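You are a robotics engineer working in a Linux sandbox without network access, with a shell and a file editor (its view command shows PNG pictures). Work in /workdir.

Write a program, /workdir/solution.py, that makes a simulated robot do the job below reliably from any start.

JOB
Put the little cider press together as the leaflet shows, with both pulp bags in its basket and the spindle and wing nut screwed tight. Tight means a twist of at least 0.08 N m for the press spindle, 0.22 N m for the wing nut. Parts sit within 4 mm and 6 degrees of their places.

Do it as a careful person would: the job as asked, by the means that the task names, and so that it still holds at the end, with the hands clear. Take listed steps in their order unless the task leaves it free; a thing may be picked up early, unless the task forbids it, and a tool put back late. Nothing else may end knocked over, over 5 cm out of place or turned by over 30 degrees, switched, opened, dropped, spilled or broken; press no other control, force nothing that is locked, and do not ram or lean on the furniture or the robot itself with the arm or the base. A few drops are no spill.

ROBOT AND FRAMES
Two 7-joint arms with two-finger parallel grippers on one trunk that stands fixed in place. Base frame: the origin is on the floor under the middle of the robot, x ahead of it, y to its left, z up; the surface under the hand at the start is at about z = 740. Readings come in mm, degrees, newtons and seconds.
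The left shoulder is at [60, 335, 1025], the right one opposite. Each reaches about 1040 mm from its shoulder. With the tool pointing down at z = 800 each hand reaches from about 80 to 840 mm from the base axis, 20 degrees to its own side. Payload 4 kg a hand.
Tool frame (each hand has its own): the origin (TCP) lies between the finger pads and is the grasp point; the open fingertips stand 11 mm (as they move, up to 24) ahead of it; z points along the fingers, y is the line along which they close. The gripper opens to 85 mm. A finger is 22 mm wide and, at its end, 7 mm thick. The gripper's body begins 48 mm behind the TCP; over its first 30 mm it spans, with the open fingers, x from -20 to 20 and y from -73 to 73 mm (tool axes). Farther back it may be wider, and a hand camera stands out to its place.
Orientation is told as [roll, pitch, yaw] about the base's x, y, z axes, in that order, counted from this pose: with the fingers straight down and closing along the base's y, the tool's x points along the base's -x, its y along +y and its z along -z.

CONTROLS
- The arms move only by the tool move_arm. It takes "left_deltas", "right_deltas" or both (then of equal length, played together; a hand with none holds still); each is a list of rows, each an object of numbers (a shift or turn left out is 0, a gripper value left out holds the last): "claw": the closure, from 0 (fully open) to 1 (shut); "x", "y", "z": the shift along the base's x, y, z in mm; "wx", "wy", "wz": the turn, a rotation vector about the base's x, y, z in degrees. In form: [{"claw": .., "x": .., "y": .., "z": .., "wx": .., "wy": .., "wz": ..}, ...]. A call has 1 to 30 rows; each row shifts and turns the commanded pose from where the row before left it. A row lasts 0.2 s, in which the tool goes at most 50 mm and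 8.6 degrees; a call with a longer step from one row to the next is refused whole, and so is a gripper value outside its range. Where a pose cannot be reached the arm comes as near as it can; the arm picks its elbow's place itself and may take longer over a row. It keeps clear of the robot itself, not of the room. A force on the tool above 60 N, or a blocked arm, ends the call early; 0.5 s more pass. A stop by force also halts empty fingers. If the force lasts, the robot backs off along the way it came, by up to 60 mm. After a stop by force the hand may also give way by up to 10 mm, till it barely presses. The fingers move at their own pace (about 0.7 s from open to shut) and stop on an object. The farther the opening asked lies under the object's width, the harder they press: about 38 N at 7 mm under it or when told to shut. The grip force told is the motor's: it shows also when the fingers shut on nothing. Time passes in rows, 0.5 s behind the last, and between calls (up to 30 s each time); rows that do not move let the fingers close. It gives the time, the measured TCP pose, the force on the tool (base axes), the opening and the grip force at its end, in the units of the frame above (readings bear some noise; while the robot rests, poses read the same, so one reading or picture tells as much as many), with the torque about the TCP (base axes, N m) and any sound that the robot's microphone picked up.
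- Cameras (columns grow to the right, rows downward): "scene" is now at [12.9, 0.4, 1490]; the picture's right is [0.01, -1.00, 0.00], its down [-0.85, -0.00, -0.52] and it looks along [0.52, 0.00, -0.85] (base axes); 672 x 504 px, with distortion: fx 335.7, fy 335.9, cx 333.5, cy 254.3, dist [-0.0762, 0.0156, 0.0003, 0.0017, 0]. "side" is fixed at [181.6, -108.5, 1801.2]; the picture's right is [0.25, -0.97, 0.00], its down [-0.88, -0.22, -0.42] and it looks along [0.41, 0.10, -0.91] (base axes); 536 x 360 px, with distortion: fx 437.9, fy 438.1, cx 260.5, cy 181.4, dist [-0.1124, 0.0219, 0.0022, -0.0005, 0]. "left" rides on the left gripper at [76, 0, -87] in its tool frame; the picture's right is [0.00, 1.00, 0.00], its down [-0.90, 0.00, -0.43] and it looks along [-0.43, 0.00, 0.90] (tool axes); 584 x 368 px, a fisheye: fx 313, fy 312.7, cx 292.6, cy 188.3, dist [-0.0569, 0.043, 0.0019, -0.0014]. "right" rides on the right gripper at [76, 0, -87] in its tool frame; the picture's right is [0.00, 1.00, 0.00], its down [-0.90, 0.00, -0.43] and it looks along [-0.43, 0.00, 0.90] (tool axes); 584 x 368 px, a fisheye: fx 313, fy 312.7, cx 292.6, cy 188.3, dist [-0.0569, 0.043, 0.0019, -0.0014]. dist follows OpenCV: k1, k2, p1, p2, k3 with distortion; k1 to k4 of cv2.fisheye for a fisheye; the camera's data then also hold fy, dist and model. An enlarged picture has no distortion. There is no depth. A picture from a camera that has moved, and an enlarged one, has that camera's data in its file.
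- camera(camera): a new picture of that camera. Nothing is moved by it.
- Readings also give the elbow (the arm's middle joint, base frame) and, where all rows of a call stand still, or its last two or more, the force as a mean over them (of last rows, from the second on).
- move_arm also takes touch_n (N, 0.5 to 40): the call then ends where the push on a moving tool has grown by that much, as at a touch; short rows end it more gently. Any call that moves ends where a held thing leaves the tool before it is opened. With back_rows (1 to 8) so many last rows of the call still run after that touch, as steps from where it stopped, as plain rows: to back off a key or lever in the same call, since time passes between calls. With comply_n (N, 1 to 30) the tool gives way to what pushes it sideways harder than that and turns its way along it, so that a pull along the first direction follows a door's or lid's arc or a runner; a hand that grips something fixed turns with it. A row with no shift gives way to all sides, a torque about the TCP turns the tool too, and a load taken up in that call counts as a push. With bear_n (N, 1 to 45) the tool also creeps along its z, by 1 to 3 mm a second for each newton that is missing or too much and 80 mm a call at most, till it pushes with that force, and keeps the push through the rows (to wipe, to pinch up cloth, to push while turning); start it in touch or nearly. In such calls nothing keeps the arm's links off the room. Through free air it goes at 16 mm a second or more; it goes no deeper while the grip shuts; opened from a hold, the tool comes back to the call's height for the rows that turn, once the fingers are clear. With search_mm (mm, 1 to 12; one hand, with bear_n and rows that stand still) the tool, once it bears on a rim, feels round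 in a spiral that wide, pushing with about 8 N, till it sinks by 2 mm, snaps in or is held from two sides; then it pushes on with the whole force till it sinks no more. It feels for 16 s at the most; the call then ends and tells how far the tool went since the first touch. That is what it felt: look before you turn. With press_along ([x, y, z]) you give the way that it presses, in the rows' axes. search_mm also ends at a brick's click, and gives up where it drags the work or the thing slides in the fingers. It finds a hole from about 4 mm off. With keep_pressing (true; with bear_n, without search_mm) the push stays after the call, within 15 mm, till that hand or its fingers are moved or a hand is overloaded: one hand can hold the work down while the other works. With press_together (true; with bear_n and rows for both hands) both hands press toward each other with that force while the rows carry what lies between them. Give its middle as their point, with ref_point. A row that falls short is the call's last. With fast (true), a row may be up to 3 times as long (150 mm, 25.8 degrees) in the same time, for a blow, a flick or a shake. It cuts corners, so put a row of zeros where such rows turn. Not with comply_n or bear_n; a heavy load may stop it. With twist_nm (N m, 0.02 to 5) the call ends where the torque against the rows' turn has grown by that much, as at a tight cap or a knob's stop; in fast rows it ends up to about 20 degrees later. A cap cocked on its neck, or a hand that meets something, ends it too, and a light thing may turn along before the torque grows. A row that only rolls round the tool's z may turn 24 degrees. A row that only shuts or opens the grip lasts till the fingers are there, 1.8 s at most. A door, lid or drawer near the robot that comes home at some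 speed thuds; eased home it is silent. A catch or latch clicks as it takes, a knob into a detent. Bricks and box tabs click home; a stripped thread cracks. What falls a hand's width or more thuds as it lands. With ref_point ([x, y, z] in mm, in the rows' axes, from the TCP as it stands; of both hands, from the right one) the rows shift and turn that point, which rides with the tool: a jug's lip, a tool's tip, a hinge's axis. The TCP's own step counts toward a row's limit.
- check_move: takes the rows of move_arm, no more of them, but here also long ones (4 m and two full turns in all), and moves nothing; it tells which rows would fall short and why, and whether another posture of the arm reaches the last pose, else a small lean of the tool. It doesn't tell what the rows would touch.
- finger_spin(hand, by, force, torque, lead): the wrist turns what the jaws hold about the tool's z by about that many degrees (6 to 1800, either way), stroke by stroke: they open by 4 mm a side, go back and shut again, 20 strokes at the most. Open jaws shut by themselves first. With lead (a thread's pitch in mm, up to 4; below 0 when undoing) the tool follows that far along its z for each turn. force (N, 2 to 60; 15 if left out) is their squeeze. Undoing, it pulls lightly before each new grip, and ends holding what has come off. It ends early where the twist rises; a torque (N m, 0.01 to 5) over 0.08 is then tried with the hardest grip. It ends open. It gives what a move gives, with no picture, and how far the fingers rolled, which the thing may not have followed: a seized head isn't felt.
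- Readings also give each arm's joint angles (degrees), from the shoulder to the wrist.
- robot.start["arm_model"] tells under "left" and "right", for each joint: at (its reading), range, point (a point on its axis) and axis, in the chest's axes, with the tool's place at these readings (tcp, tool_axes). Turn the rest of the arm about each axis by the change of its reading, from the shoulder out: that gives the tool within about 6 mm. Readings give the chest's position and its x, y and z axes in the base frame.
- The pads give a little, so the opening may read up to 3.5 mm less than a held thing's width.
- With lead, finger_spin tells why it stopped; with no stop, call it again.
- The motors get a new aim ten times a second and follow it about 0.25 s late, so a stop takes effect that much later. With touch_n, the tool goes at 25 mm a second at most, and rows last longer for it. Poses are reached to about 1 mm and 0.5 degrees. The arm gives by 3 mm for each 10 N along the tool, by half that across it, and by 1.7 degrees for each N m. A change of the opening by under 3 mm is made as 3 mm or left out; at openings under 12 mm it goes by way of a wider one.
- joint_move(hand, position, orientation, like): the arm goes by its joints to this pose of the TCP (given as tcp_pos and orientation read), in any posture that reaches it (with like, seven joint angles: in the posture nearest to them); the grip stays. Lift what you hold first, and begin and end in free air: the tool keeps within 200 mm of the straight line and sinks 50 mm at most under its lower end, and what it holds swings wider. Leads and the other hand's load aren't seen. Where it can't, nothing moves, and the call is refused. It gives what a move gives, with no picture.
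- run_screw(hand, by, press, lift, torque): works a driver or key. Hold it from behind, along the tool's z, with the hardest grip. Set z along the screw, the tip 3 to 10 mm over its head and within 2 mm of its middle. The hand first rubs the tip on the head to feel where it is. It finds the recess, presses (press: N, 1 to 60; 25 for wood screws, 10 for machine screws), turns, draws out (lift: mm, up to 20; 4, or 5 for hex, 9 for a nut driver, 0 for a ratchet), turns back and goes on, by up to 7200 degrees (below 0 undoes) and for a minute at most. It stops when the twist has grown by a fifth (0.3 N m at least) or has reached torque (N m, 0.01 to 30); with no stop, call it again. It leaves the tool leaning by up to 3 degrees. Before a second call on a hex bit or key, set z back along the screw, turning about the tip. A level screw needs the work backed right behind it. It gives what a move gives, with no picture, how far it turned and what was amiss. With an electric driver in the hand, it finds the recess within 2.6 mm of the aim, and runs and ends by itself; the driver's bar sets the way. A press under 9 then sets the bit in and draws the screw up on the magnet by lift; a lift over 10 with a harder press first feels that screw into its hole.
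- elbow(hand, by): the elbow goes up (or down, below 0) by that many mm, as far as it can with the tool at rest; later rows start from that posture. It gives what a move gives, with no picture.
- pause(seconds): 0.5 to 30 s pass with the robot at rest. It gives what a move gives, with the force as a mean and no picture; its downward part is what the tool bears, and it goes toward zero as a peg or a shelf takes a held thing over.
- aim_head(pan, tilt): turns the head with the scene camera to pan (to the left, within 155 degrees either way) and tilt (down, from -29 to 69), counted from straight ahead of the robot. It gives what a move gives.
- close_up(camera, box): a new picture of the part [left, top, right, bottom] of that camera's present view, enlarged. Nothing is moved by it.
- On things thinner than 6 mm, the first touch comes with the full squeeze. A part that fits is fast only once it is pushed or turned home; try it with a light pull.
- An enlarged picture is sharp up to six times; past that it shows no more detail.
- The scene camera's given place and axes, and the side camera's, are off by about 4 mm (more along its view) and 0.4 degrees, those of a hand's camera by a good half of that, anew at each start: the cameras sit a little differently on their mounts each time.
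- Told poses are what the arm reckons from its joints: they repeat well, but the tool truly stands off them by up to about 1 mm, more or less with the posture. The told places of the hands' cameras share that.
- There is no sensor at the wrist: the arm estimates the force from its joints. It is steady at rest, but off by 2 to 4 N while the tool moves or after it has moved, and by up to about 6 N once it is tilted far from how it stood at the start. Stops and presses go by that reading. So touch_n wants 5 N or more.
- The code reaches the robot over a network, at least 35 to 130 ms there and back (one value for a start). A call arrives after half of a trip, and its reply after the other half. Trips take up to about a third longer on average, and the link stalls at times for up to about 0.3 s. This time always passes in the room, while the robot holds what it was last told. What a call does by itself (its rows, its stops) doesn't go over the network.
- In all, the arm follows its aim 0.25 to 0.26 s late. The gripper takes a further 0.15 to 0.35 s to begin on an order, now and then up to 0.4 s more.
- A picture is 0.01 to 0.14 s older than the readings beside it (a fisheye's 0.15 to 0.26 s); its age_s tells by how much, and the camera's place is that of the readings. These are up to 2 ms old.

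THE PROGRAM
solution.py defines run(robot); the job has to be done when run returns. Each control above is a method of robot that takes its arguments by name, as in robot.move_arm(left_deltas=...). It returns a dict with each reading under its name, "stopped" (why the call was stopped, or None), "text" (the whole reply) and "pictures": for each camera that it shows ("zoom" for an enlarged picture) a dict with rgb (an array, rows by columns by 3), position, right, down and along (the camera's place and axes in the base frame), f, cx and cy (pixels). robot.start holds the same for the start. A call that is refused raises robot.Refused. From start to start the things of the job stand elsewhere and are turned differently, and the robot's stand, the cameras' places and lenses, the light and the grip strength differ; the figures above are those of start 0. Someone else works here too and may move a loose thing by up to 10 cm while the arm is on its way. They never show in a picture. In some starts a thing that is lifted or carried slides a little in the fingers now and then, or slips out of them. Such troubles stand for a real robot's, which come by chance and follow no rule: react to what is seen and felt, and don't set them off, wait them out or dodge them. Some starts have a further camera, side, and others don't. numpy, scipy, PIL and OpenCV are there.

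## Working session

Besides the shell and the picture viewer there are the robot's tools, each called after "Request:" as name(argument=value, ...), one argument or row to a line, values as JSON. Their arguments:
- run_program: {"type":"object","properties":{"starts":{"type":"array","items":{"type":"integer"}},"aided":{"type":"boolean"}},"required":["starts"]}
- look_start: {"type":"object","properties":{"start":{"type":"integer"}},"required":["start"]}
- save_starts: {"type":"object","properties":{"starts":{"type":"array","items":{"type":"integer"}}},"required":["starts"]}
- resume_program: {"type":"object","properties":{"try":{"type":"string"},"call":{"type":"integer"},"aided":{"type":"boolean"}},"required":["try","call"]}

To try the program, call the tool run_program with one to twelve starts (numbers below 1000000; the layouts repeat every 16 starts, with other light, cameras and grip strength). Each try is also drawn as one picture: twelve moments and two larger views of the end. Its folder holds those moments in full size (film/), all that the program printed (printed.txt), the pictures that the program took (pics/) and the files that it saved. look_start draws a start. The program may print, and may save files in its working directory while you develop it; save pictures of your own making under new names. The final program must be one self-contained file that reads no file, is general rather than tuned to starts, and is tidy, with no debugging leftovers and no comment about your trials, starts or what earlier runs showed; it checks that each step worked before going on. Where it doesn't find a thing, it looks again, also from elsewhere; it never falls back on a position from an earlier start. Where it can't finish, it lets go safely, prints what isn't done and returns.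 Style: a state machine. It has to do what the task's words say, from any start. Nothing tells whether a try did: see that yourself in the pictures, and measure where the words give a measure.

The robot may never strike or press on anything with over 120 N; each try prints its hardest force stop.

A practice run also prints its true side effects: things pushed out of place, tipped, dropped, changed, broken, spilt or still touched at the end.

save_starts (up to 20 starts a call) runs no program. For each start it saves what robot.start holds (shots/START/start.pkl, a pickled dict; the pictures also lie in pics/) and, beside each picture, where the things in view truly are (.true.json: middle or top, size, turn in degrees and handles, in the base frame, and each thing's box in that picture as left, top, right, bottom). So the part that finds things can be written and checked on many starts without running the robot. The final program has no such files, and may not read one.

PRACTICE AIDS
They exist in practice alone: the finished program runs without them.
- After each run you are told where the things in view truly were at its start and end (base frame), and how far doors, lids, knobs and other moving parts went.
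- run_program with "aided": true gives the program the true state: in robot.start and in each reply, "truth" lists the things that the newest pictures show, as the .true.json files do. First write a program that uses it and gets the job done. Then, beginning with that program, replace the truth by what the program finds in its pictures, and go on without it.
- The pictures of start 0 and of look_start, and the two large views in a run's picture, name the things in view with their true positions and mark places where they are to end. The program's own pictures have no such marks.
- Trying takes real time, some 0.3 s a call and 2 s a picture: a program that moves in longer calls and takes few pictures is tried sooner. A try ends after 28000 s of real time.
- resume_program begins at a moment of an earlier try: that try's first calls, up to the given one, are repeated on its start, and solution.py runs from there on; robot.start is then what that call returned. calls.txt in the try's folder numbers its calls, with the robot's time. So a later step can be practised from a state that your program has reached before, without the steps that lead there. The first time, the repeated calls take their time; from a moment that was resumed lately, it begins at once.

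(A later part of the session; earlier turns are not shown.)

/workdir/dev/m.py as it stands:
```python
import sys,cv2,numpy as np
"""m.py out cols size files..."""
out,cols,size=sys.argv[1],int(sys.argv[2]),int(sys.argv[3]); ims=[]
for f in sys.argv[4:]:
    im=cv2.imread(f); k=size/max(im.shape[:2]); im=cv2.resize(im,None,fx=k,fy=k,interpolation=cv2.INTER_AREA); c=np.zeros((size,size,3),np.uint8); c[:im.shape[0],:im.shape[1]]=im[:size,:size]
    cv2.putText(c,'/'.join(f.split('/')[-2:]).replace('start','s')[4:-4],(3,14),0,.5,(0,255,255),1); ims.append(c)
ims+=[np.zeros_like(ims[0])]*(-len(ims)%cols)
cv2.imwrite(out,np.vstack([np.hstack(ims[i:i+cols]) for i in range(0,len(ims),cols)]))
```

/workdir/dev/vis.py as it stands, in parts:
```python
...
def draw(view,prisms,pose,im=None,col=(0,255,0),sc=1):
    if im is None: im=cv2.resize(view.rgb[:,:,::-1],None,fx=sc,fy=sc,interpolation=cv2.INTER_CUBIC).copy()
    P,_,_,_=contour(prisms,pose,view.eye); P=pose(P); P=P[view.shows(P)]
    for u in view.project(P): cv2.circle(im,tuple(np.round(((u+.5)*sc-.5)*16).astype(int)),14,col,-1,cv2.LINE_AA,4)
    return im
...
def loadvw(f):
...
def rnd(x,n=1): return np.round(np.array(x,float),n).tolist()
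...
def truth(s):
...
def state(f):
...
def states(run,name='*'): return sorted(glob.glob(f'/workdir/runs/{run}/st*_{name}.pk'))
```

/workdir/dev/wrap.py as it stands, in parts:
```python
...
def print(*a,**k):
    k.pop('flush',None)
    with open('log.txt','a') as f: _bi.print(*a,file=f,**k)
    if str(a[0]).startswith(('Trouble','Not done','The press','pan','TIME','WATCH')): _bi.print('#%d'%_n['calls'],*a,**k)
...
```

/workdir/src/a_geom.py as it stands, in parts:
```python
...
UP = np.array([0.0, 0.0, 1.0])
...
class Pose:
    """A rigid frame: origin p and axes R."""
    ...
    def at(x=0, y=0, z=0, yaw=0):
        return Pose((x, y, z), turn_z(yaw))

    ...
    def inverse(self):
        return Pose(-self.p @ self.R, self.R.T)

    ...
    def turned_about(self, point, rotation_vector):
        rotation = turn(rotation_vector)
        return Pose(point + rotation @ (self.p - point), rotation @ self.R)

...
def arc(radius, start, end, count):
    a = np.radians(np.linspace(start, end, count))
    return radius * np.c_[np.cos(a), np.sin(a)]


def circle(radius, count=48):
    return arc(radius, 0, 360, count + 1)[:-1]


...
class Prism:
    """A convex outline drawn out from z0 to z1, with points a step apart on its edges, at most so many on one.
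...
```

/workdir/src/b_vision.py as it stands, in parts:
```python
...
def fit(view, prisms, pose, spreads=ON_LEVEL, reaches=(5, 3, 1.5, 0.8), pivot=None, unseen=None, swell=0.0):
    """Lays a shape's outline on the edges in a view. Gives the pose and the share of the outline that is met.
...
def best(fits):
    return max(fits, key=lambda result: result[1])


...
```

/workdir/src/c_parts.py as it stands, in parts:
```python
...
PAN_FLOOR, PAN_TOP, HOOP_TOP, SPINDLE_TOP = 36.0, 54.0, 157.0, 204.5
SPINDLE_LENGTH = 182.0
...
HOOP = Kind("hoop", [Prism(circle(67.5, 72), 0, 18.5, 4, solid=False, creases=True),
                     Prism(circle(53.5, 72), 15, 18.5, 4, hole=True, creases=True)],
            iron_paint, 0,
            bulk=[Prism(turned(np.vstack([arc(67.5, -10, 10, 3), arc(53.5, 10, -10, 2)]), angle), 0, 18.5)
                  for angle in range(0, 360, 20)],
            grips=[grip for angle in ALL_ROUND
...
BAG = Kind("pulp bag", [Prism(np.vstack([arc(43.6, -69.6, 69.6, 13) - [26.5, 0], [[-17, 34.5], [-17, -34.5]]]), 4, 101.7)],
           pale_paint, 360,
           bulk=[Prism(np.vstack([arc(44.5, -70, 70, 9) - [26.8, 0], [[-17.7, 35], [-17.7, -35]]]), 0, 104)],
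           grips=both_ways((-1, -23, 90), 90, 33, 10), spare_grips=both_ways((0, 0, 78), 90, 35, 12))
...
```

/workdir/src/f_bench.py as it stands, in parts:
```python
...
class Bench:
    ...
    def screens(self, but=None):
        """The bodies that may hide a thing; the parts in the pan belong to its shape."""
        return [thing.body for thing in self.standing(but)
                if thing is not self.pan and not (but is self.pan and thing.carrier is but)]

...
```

View /tmp/a.png

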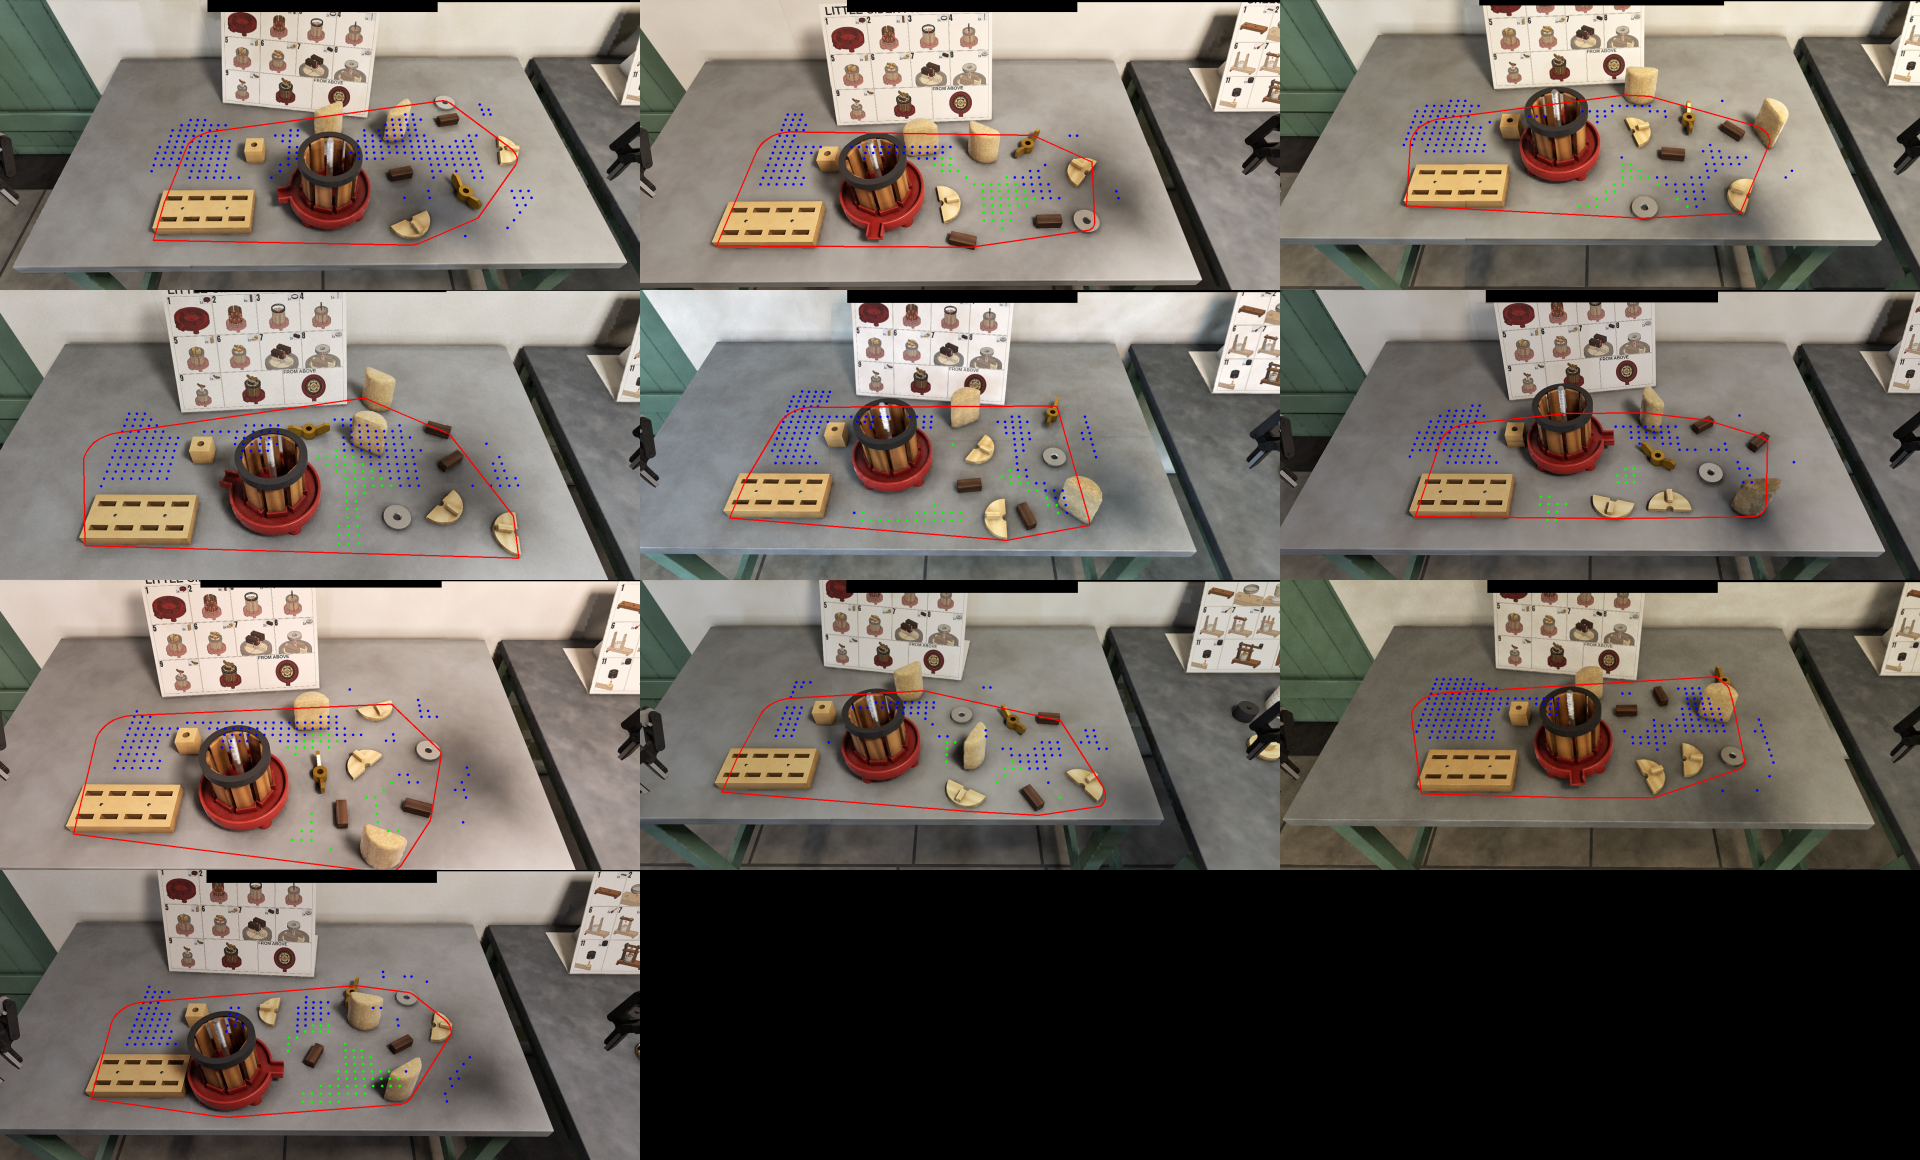

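```bash
cd /workdir; cat dev/e12.py; cat /tmp/q8.py 2>/dev/null | head -40; grep -h "seated pulp" runs/029_start*/log.txt | cut -c13-140 | head -50
```

```text
def run(robot):
    instrument(); job=Job(robot); B=job.bench; L=job.link
    lay=int(round(sum(t['centre'][0] for t in robot.start['truth'] if 'pan' in t['name'])))
    B.steps=[[B.steps[3][0],B.steps[3][1]]]+B.steps[4:]
    B.steps=leaflet_steps(); st=State.SURVEY
    while st is not State.CHOOSE: st=getattr(job,st.name.lower())()
    arm=job.builder; pan=B.pan
    # twist noise in free air
    s0=arm.stance_for(Stance(pan.pose.p+UP*215,0).pose); s0=Stance(s0.p,s0.yaw+(290-arm.roll(s0)))
    job.travel(arm,arm.eased(s0)); s0=arm.goal
    for pace,lim in ((3,.05),(3,.1),(3,.15),(3,.2),(8,.1),(8,.2),(1.5,.1)):
        r=L.call('move_arm',left_deltas=[{'wz':-float(pace)}]*(30 if pace<8 else 20),twist_nm=lim); print('air',pace,lim,str(r['stopped'])[:140],r['left_wrist_torque'])
        arm.goal=arm.stance; arm.move(s0)
    for by in (30,60,120):
        t0=L.readings['t']; r=L.call('finger_spin',hand='left',by=by,force=40,torque=.35); print('spin',by,'t %.1f'%(r['t']-t0),'yaw %.1f'%(arm.stance.yaw-s0.yaw),arm.opening,extra(L)); arm.goal=arm.stance; arm.move(s0)
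    seat=B.steps[3][lay%2]; B.steps=[B.steps[3]]+B.steps[4:]+B.steps[:3]
    arm.set_opening(60)
    while st is not State.SEAT: st=getattr(job,st.name.lower())()
    plan=job.plan; seat=plan.seat; bag=plan.part; goal0=plan.goal
    def true(name,near):
        c,yaw,tilt=tr(L,name,near); return Pose.at(c[0],c[1],c[2],yaw),tilt
    def rel():
        arm.look(around(pan.pose.p+UP*80,110)); P,_=true('pan',pan.pose.p); P=Pose.at(P.p[0],P.p[1],740,P.yaw)*Pose.at(0,12)
        Q,tilt=true('bag',pan.pose.p); e=(P*goal0).inverse()*Q; return e,tilt,P,Q
    job.travel(arm,job.over_seat(seat.hover,seat.aside))
    rng=np.random.default_rng(lay); trials=[(dy,tx,op) for dy in (0,2,4) for tx in (0,1.5) for op in (53,85)]; rng.shuffle(trials)
    for dy,tx,op in trials:
        job.look_at_load(arm)
        plan.goal=(goal0*Pose.at(0,dy)).turned_about(goal0((0,dy,52)),goal0.R[:,0]*tx)
        arm.move(job.over_seat(45)); arm.settle(job.over_seat(seat.release),0.3)
        e0,t0,_,_=rel(); arm.load=None; arm.set_opening(op); snd=extra(L); arm.move(arm.goal.shifted(UP*10)); e1,t1,P,Q=rel()
        print('drop',dy,tx,op,'before',rnd(e0.p[:2]),'%.0f'%e0.yaw,t0,'after',rnd(e1.p[:2]),'%.0f'%e1.yaw,t1,snd if dy==0 and tx==0 else '')
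        if t1>3: break
        bag.put(Pose.at(*(Q.p-P.p+pan.pose.p)[:2],pan.pose.p[2]+36,Q.yaw),pan); arm.set_opening(53)
        arm.settle(plan.over(10),0.8); arm.feel(plan.pick); arm.set_opening(0)
        arm.load,arm.hold=bag,plan.grip.centred(arm.pose.inverse()*bag.pose); bag.put(arm.pose*arm.hold,arm); job.rise(arm,55,force=30)
exec(open('/workdir/dev/vis.py').read())
import re
END={50:(656,85,82),55:(641,74,2)}
for s in (48,49,50,51,54,55,58,59,62,63):
    run=f'029_start{s}'; L=open(f'/workdir/runs/{run}/log.txt').read()
    P=[p for n,p in truth(s) if n=='pan'][0]
    if s in END: P=Pose.at(END[s][0],END[s][1],740,END[s][2])*Pose.at(0,12)
    seq=[]
    for f in states(run,'CHECK'):
        J=state(f); n=int(f.split('/st')[-1][:4]); e=J.bench.pan.pose.p-P.p
        seq.append('%s%.1f,%.1f'%(J.plan.part.kind.name[0] if J.plan.part.kind is not STAVE else '',e[0],e[1]))
        if J.plan.part.kind is BAG and J.nudges==0:
            ld=[m for m in re.finditer(r'#(\d+) load .*TRUE-est (\[.*?\]) yaw (\S+)',L) if int(m[1])<n][-1]
            se=[m for m in re.finditer(r'#(\d+) seated .*TRUE-est (\[.*?\]) yaw (\S+)',L) if int(m[1])>n][0]
            seatT=P*J.plan.goal; seatE=J.bench.pan.pose*J.plan.goal
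            pre=seatT.inverse()(J.plan.part.middle+np.array(eval(ld[2])))-BAG.middle
            post=seatT.inverse()(seatE(BAG.middle+np.array(eval(se[2]))))-BAG.middle
            dy=wrap(seatE.yaw-seatT.yaw); rel=seatE.inverse()*J.plan.part.pose
            print(s,'pre',rnd(pre),'yaw %.1f'%(float(ld[3])+wrap(J.plan.part.pose.yaw-seatT.yaw)),'tilt',rnd(turn_vector(rel.R)[:2]),'post',rnd(post[:2]),'yaw %.0f'%(float(se[3])+dy))
    print('     pan err',' '.join(seq))
eated pulp bag [1.3, -2.9, 0.2] [-0.2, -1.5, -6.7] q0.78 TRUE-est [-3.2, -6.3, -0.7] yaw -7 tilt 0/0.0
eated pulp bag [0.7, -1.4, -0.1] [0.4, -0.8, -5.7] q0.87 TRUE-est [-3.2, -6.3, -0.7] yaw -6 tilt 0/0.0
eated pulp bag [0.8, -1.5, -0.1] [0.4, -0.8, -5.5] q0.84 TRUE-est [-2.2, -6.4, -0.7] yaw -6 tilt 0/0.0
eated pulp bag [0.7, -1.6, 0.5] [0.4, -0.7, -5.2] q0.89 TRUE-est [-2.1, -5.4, -0.7] yaw -5 tilt 0/0.0
eated pulp bag [1.0, -1.2, 0.7] [0.3, -0.5, -5.1] q0.85 TRUE-est [-2.1, -5.4, -0.7] yaw -5 tilt 0/0.0
eated pulp bag [-0.8, -2.8, -0.2] [-1.0, 0.9, -5.1] q0.85 TRUE-est [1.3, -3.5, -0.7] yaw -3 tilt 0/0.0
eated pulp bag [0.0, -0.9, 1.1] [-0.3, 0.1, -0.6] q0.94 TRUE-est [1.3, -3.5, -0.7] yaw -0 tilt 0/0.0
eated pulp bag [0.6, -2.4, -0.6] [0.5, 0.0, -9.5] q0.93 TRUE-est [2.5, -4.2, 0.2] yaw -9 tilt 0/0.0
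eated pulp bag [1.3, -3.0, -0.0] [0.1, 0.2, -6.3] q0.91 TRUE-est [3.5, -5.2, 0.2] yaw -5 tilt 0/0.0
eated pulp bag [1.0, -3.1, 0.3] [-0.1, 0.2, -5.8] q0.93 TRUE-est [2.5, -5.2, 0.2] yaw -5 tilt 0/0.0
eated pulp bag [0.8, -2.7, 0.6] [-0.1, 0.3, -5.6] q0.92 TRUE-est [2.5, -4.2, 0.2] yaw -4 tilt 0/0.0
eated pulp bag [0.1, -2.6, 0.4] [0.1, 0.4, -4.6] q0.92 TRUE-est [2.5, -4.2, 0.2] yaw -4 tilt 0/0.0
eated pulp bag [-1.9, -8.0, 0.8] [0.4, -0.0, -11.4] q0.90 TRUE-est [-2.5, -6.0, 0.2] yaw -11 tilt 0/0.0
eated pulp bag [-0.9, -6.3, -0.3] [1.2, 0.0, -8.8] q0.89 TRUE-est [-2.5, -6.0, 0.2] yaw -9 tilt 0/0.0
eated pulp bag [-1.7, -6.8, 0.4] [0.8, 0.0, -8.3] q0.91 TRUE-est [-2.5, -6.0, 0.2] yaw -8 tilt 0/0.0
eated pulp bag [-1.3, -5.9, -0.1] [1.0, -0.1, -7.9] q0.88 TRUE-est [-2.5, -5.0, 0.2] yaw -8 tilt 0/0.0
eated pulp bag [-1.6, -6.6, 0.3] [0.7, -0.2, -7.5] q0.90 TRUE-est [-2.5, -5.0, 0.2] yaw -7 tilt 0/0.0
eated pulp bag [1.3, -1.9, -0.7] [0.8, -0.9, -7.2] q0.84 TRUE-est [-1.3, -4.9, 0.6] yaw -7 tilt 0/0.0
eated pulp bag [1.9, -1.6, -0.7] [0.9, -1.1, -5.4] q0.80 TRUE-est [-0.3, -4.8, 0.6] yaw -5 tilt 0/0.0
eated pulp bag [-1.1, -3.5, 0.2] [0.1, 0.3, -5.4] q0.83 TRUE-est [-0.3, -4.8, 0.6] yaw -5 tilt 0/0.0
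eated pulp bag [1.8, -2.7, 0.5] [-0.3, -0.5, -6.2] q0.84 TRUE-est [-0.3, -4.8, 0.6] yaw -4 tilt 0/0.0
eated pulp bag [1.3, -0.6, 0.6] [0.2, -0.2, -4.2] q0.87 TRUE-est [-0.3, -4.8, 0.6] yaw -4 tilt 0/0.0
eated pulp bag [0.2, -1.2, -0.6] [0.5, -0.3, -1.1] q0.76 TRUE-est [-4.0, 2.8, 0.5] yaw 3 tilt 0/0.0
eated pulp bag [-2.9, -8.4, 0.1] [-0.8, 1.4, -19.7] q0.84 TRUE-est [1.9, -5.6, 0.5] yaw -13 tilt 0/0.0
eated pulp bag [0.5, -5.7, -0.2] [0.2, 0.3, -9.0] q0.86 TRUE-est [2.2, -6.6, 0.5] yaw -9 tilt 0/0.0
eated pulp bag [0.7, -5.0, 0.8] [0.3, 0.2, -8.0] q0.91 TRUE-est [1.2, -6.8, 0.5] yaw -8 tilt 0/0.0
eated pulp bag [0.5, -5.5, 0.5] [0.4, 0.2, -7.5] q0.93 TRUE-est [1.2, -6.8, 0.5] yaw -7 tilt 0/0.0
eated pulp bag [-0.8, -4.5, 0.3] [0.4, 0.3, -6.6] q0.88 TRUE-est [0.9, -5.9, 0.5] yaw -6 tilt 0/0.0
eated pulp bag [0.8, 0.3, 0.5] [0.5, -0.8, -4.8] q0.89 TRUE-est [-1.6, -5.2, -0.5] yaw -5 tilt 0/0.0
eated pulp bag [0.6, 0.5, 0.2] [0.1, -0.8, -2.4] q0.90 TRUE-est [-1.6, -5.2, -0.5] yaw -2 tilt 0/0.0
eated pulp bag [-2.4, -6.2, 0.5] [0.4, -0.2, -8.8] q0.90 TRUE-est [-3.4, -4.0, -0.5] yaw -9 tilt 0/0.0
eated pulp bag [-1.1, -4.0, 0.0] [0.4, -0.4, -6.4] q0.82 TRUE-est [-2.4, -4.1, -0.5] yaw -6 tilt 0/0.0
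eated pulp bag [-1.3, -6.1, 0.4] [0.4, -0.2, -6.4] q0.94 TRUE-est [-2.4, -4.1, -0.5] yaw -6 tilt 0/0.0
eated pulp bag [-1.3, -5.2, 0.2] [0.7, -0.1, -6.2] q0.95 TRUE-est [-2.4, -4.1, -0.5] yaw -6 tilt 0/0.0
eated pulp bag [-1.1, -5.9, 0.6] [0.3, -0.2, -5.9] q0.94 TRUE-est [-2.4, -4.1, -0.5] yaw -6 tilt 0/0.0
eated pulp bag [-1.5, -3.7, 0.8] [0.1, -0.3, -7.9] q0.94 TRUE-est [-3.3, -1.3, -0.3] yaw -7 tilt 0/0.0
eated pulp bag [-0.6, -2.1, -0.6] [0.9, -0.3, -1.8] q0.97 TRUE-est [-2.4, -2.3, -0.3] yaw -1 tilt 0/0.0
eated pulp bag [0.1, -0.8, 0.3] [0.0, -0.6, -6.8] q0.85 TRUE-est [-0.9, -4.4, -0.3] yaw -9 tilt 0/0.0
eated pulp bag [1.7, -1.6, 1.1] [-1.0, -0.8, -2.9] q0.90 TRUE-est [0.1, -4.4, -0.3] yaw -4 tilt 0/0.0
eated pulp bag [0.9, 3.9, -0.5] [1.2, -0.4, 0.1] q0.93 TRUE-est [-0.2, 1.4, -0.8] yaw 0 tilt 0/0.0
eated pulp bag [-2.4, -3.3, 0.2] [-0.1, -0.2, -7.4] q0.76 TRUE-est [-2.0, -4.6, -0.8] yaw -7 tilt 0/0.0
eated pulp bag [-1.7, -1.9, 0.3] [0.2, -0.3, -4.3] q0.82 TRUE-est [-2.0, -4.6, -0.8] yaw -4 tilt 0/0.0
eated pulp bag [-1.1, -1.7, 0.0] [0.1, -0.5, -3.9] q0.80 TRUE-est [-2.0, -4.6, -0.8] yaw -4 tilt 0/0.0
eated pulp bag [-1.1, -1.4, -0.0] [-0.1, -0.7, -3.1] q0.81 TRUE-est [-2.2, -3.6, -0.8] yaw -3 tilt 0/0.0
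eated pulp bag [1.6, -1.6, 0.2] [0.2, -0.7, -6.8] q0.91 TRUE-est [-2.4, -6.6, 0.0] yaw -7 tilt 0/0.0
eated pulp bag [1.7, -0.1, 0.2] [0.5, -0.7, -3.5] q0.93 TRUE-est [-1.9, -5.7, 0.0] yaw -3 tilt 0/0.0
eated pulp bag [1.3, 0.1, -0.3] [0.2, -0.6, -1.9] q0.94 TRUE-est [-1.5, -4.8, 0.0] yaw -2 tilt 0/0.0
eated pulp bag [-2.6, -1.6, 0.3] [0.1, 0.5, -7.9] q0.93 TRUE-est [-0.9, -2.4, 0.0] yaw -8 tilt 0/0.0
eated pulp bag [-1.0, -2.8, 0.5] [-0.1, 0.2, -3.3] q0.93 TRUE-est [-0.0, -2.8, 0.0] yaw -3 tilt 0/0.0
eated pulp bag [-0.0, 1.4, -0.2] [0.3, 0.5, -2.7] q0.98 TRUE-est [0.2, -0.9, -0.2] yaw -2 tilt 0/0.0
```

```bash
cd /workdir; grep -H "seated pulp" runs/029_start{48,50,54,55,63}/log.txt | cut -c10-130 | awk 'NR%3==1'; python3 dev/m.py /tmp/a.png 3 620 runs/029_start54/v0389_check.png runs/029_start54/v0404_check.png runs/029_start50/v0395_check.png $(for s in 48 63 55; do n=$(grep -m1 "seated pulp" runs/029_start$s/log.txt | grep -o '#[0-9]*' | cut -c2-); printf "runs/029_start$s/v%04d_check.png " $n; done)
```

```text
start48/log.txt:      #387 seated pulp bag [1.3, -2.9, 0.2] [-0.2, -1.5, -6.7] q0.78 TRUE-est [-3.2, -6.3, -0.7] yaw -7 t
start48/log.txt:      #428 seated pulp bag [0.7, -1.6, 0.5] [0.4, -0.7, -5.2] q0.89 TRUE-est [-2.1, -5.4, -0.7] yaw -5 ti
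start48/log.txt:      #495 seated pulp bag [0.0, -0.9, 1.1] [-0.3, 0.1, -0.6] q0.94 TRUE-est [1.3, -3.5, -0.7] yaw -0 til
start50/log.txt:      #422 seated pulp bag [-1.1, -3.5, 0.2] [0.1, 0.3, -5.4] q0.83 TRUE-est [-0.3, -4.8, 0.6] yaw -5 til
start54/log.txt:      #389 seated pulp bag [0.8, 0.3, 0.5] [0.5, -0.8, -4.8] q0.89 TRUE-est [-1.6, -5.2, -0.5] yaw -5 til
start54/log.txt:      #500 seated pulp bag [-1.1, -4.0, 0.0] [0.4, -0.4, -6.4] q0.82 TRUE-est [-2.4, -4.1, -0.5] yaw -6 t
start54/log.txt:      #540 seated pulp bag [-1.1, -5.9, 0.6] [0.3, -0.2, -5.9] q0.94 TRUE-est [-2.4, -4.1, -0.5] yaw -6 t
start55/log.txt:      #508 seated pulp bag [0.1, -0.8, 0.3] [0.0, -0.6, -6.8] q0.85 TRUE-est [-0.9, -4.4, -0.3] yaw -9 ti
start63/log.txt:      #413 seated pulp bag [0.0, 1.4, -1.1] [1.5, -0.2, -5.8] q0.91 TRUE-est [1.5, -2.8, 0.5] yaw -7 tilt
start63/log.txt:      #454 seated pulp bag [-0.5, 0.0, -0.4] [0.6, 0.3, -1.0] q0.91 TRUE-est [2.5, -2.8, 0.5] yaw -0 tilt
```

View /tmp/a.png

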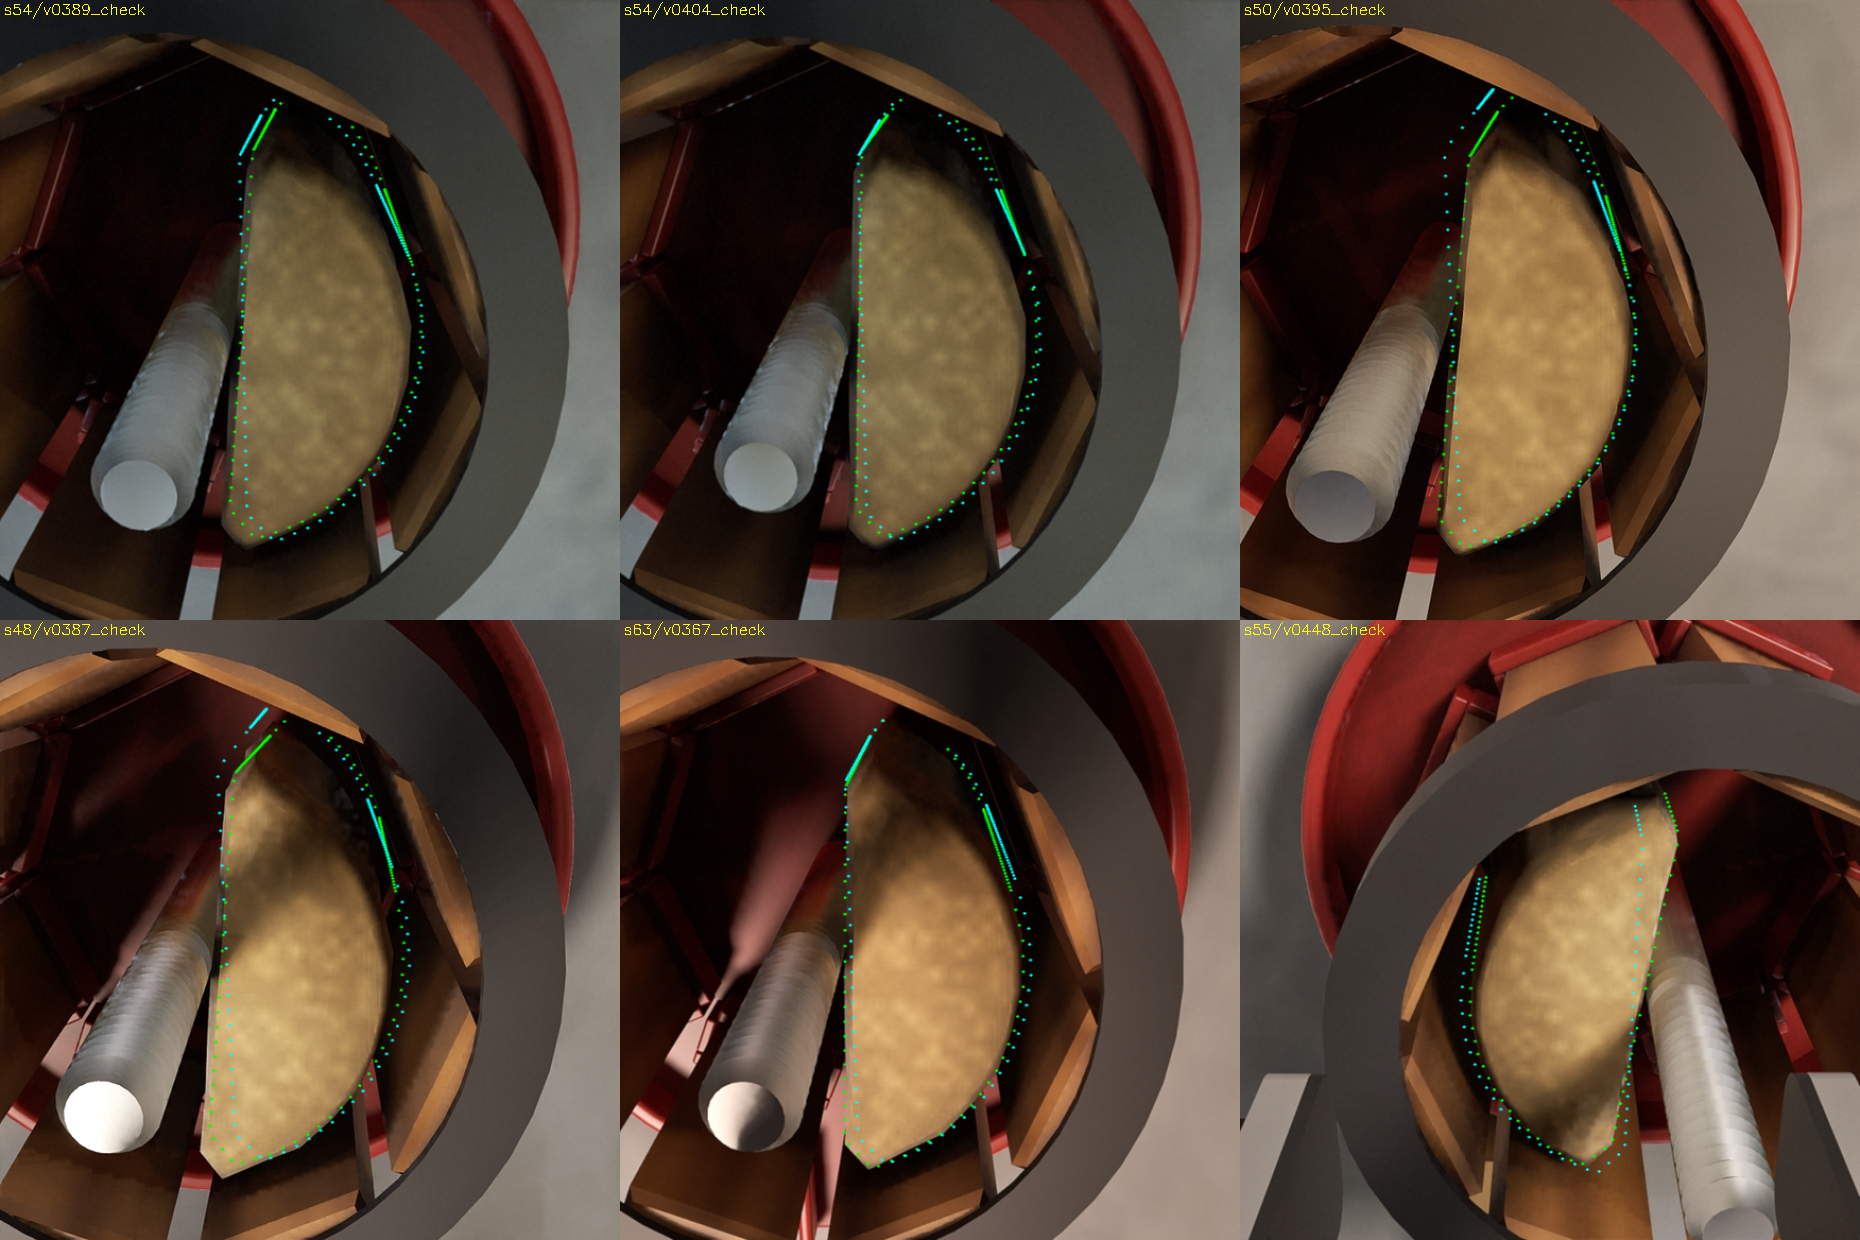

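```bash
cd /workdir; cat > /tmp/r4.py <<'E'
exec(open('/workdir/dev/vis.py').read())
import re,os
def top(z0,z1,inset,con):
    return [Prism(np.vstack([arc(43.6-inset,-69.6,69.6,13)-[26.5,0],[[-17+inset,34.5-inset/2],[-17+inset,-34.5+inset/2]]]),z0,z1,2,contrast=con)]
TOP=top(97,101.7,0,(1,0,0))
def ft(v,place,axis,shape):
    fits=[]
    for a in (0,-6,6,-12,12,-18,18):
        p,q=fit(v,shape,place.turned_about(axis,UP*a),(3,3,0,0,0,4),(5,3,1.5,.8),swell=.5); fits.append((p,q))
    return best(fits)
out=[];k=0
END={50:(656,85,82),55:(641,74,2)}
for s in (48,49,50,51,54,55,58,59,62,63):
    run=f'029_start{s}'; L=open(f'runs/{run}/log.txt').read()
    P=[p for n,p in truth(s) if n=='pan'][0]
    if s in END: P=Pose.at(END[s][0],END[s][1],740,END[s][2])*Pose.at(0,12)
    for f in states(run,'CHECK'):
        J=state(f); n=int(f.split('/st')[-1][:4])
        if J.plan.part.kind is not BAG or J.nudges not in (0,2): continue
        m=[m for m in re.finditer(r'#(\d+) seated .*TRUE-est (\[.*?\]) yaw (\S+)',L) if int(m[1])>n][0]
        v,b=loadvw(f'runs/{run}/v{int(m[1]):04d}_check.vw'); place=b[1][1]; pan=J.bench.pan.pose
        p,q=ft(v,place,pan.p,TOP); e=place.inverse()*p; t=np.array(eval(m[2]))
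        v2=copy.copy(v); v2.screens=v.screens[-1:]
        hp=pan*Pose.at(z=HOOP_TOP-18.5); h,hq=fit(v2,HOOP.shape,hp,(3,3,0,0,0,0),(5,3,1.5,.8),swell=.3); he=(h.p-hp.p)@place.R
        sp=pan*Pose.at(z=SPINDLE_TOP-SPINDLE_LENGTH); S,sq=fit(v2,[Prism(circle(7,24),130,180,1),Prism(circle(5,24),170,182,1,creases=True)],sp,(3,3,0,0,0,0),(4,2,1),swell=.3); se=(S.p-sp.p)@place.R
        pe=(P.p-pan.p)@place.R
        print(s,n,'q%.2f'%q,'est',rnd(e.p[:2]),'%.1f'%e.yaw,'true',t[:2],m[3],'| est-true',rnd(e.p[:2]-t[:2]),'hoop-true',rnd((he-pe)[:2]),'%.2f'%hq,'spin-true',rnd((se-pe)[:2]),'%.2f'%sq,'pan',rnd(pe[:2]))
        if k<12 and J.nudges==0: im=draw(v,TOP,p); draw(v2,HOOP.shape,h,im,(255,0,255)); cv2.imwrite(f'/tmp/c{k:02d}.png',im); k+=1
E
timeout 300 python3 /tmp/r4.py; python3 dev/m.py /tmp/a.png 4 480 /tmp/c??.png
```

```text
48 385 q0.89 est [-3.3, -5.4] -7.1 true [-3.2 -6.3] -7 | est-true [-0.1, 0.9] hoop-true [2.0, 0.3] 1.00 spin-true [0.5, -0.2] 0.92 pan [-1.0, -0.7]
48 414 q0.89 est [-2.5, -4.9] -5.7 true [-2.2 -6.4] -6 | est-true [-0.3, 1.5] hoop-true [2.0, 0.2] 1.00 spin-true [0.4, -0.1] 0.96 pan [-1.0, -0.7]
48 481 q0.86 est [-0.6, -2.9] -2.9 true [ 1.3 -3.5] -3 | est-true [-1.9, 0.6] hoop-true [-2.2, 1.6] 1.00 spin-true [-1.7, -0.1] 0.93 pan [1.8, -0.8]
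49 443 q0.88 est [0.8, -2.1] -9.0 true [ 2.5 -4.2] -9 | est-true [-1.7, 2.1] hoop-true [-3.2, 1.1] 1.00 spin-true [-0.9, 1.7] 0.89 pan [2.9, -1.1]
49 470 q0.93 est [1.5, -2.6] -5.4 true [ 2.5 -5.2] -5 | est-true [-1.0, 2.6] hoop-true [-2.9, 1.0] 0.99 spin-true [-1.2, 1.0] 0.92 pan [2.9, -1.1]
49 520 q0.94 est [-2.0, -7.6] -11.0 true [-2.5 -6. ] -11 | est-true [0.5, -1.6] hoop-true [2.3, -1.3] 0.97 spin-true [1.3, -0.9] 0.96 pan [-2.0, 0.9]
49 547 q0.91 est [-1.7, -7.4] -7.9 true [-2.5 -6. ] -8 | est-true [0.8, -1.4] hoop-true [2.8, -1.4] 0.96 spin-true [1.1, -0.7] 0.94 pan [-2.0, 0.9]
50 393 q0.87 est [-0.9, -3.9] -7.6 true [-1.3 -4.9] -7 | est-true [0.4, 1.0] hoop-true [0.6, -0.3] 0.99 spin-true [-0.1, -1.4] 0.96 pan [0.2, -0.2]
50 420 q0.87 est [-0.5, -3.3] -5.7 true [-0.3 -4.8] -5 | est-true [-0.2, 1.5] hoop-true [0.3, 0.3] 1.00 spin-true [-0.3, -0.9] 0.93 pan [0.2, -0.2]
51 433 q0.94 est [-2.9, 1.3] 2.4 true [-4.   2.8] 3 | est-true [1.1, -1.5] hoop-true [1.6, -0.3] 0.92 spin-true [0.7, 0.9] 0.95 pan [-1.4, 0.8]
51 479 q0.81 est [0.5, -4.5] -13.4 true [ 1.9 -5.6] -13 | est-true [-1.4, 1.1] hoop-true [-1.5, 0.9] 1.00 spin-true [-0.6, 0.2] 0.93 pan [1.0, -0.7]
51 509 q0.88 est [0.9, -5.6] -7.9 true [ 1.2 -6.8] -8 | est-true [-0.3, 1.2] hoop-true [-1.1, 0.9] 0.99 spin-true [-0.1, 0.5] 0.90 pan [1.0, -0.7]
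54 387 q0.85 est [-2.3, -2.9] -5.8 true [-1.6 -5.2] -5 | est-true [-0.7, 2.3] hoop-true [-1.2, 0.9] 0.99 spin-true [-0.7, 0.2] 0.91 pan [0.7, -0.8]
54 487 q0.90 est [-2.7, -6.2] -8.3 true [-3.4 -4. ] -9 | est-true [0.7, -2.2] hoop-true [1.6, -0.5] 0.97 spin-true [0.7, -0.1] 0.94 pan [-1.2, 1.1]
54 511 q0.89 est [-1.6, -6.0] -6.0 true [-2.4 -4.1] -6 | est-true [0.8, -1.9] hoop-true [1.8, -0.5] 0.97 spin-true [0.8, -0.0] 0.95 pan [-1.2, 1.1]
55 446 q0.86 est [-2.0, -3.5] -7.7 true [-3.3 -1.3] -7 | est-true [1.3, -2.2] hoop-true [1.7, -0.6] 0.92 spin-true [1.2, 0.4] 0.95 pan [-1.7, 0.7]
55 506 q0.82 est [-2.3, -4.0] -10.2 true [-0.9 -4.4] -9 | est-true [-1.4, 0.4] hoop-true [-1.7, 0.4] 1.00 spin-true [-1.9, -0.2] 0.91 pan [1.6, -0.3]
58 356 q0.71 est [-0.2, 2.2] 0.1 true [-0.2  1.4] 0 | est-true [-0.0, 0.8] hoop-true [-1.7, 0.3] 0.99 spin-true [0.2, 0.2] 0.88 pan [0.4, -0.0]
58 401 q0.87 est [-3.2, -5.9] -7.3 true [-2.  -4.6] -7 | est-true [-1.2, -1.3] hoop-true [1.1, -0.3] 0.98 spin-true [-0.6, -0.2] 0.98 pan [-0.2, 0.4]
58 427 q0.86 est [-2.3, -5.3] -3.9 true [-2.  -4.6] -4 | est-true [-0.3, -0.7] hoop-true [1.5, -0.2] 0.95 spin-true [-0.2, 0.2] 0.95 pan [-0.2, 0.4]
59 378 q0.84 est [-1.8, -4.1] -7.8 true [-2.4 -6.6] -7 | est-true [0.6, 2.5] hoop-true [0.6, 1.6] 0.97 spin-true [0.9, 0.4] 0.91 pan [0.3, -1.3]
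59 404 q0.85 est [-1.4, -2.6] -1.8 true [-1.5 -4.8] -2 | est-true [0.1, 2.2] hoop-true [1.3, 0.6] 1.00 spin-true [1.0, 1.0] 0.96 pan [0.3, -1.3]
59 447 q0.98 est [-1.7, -1.4] -7.8 true [-0.9 -2.4] -8 | est-true [-0.8, 1.0] hoop-true [-1.0, 0.4] 1.00 spin-true [-0.8, 0.1] 0.91 pan [1.0, 0.4]
62 383 q0.92 est [0.8, 1.4] -2.7 true [ 0.2 -0.9] -2 | est-true [0.6, 2.3] hoop-true [0.1, 1.9] 1.00 spin-true [0.6, 1.2] 0.90 pan [0.5, -1.2]
63 365 q0.86 est [-1.5, -1.5] -3.1 true [-3.  -2.7] -2 | est-true [1.5, 1.2] hoop-true [2.7, 0.0] 1.00 spin-true [2.3, -0.0] 0.95 pan [-1.9, 0.8]
63 411 q0.77 est [-0.8, -2.6] -9.6 true [ 1.5 -2.8] -7 | est-true [-2.3, 0.2] hoop-true [-2.7, 1.1] 1.00 spin-true [-2.2, 0.6] 0.94 pan [2.3, -0.6]
63 441 q0.78 est [0.2, -1.1] -0.5 true [ 1.5 -2.8] -1 | est-true [-1.3, 1.7] hoop-true [-2.3, 1.2] 1.00 spin-true [-2.0, 0.6] 0.94 pan [2.3, -0.6]
```

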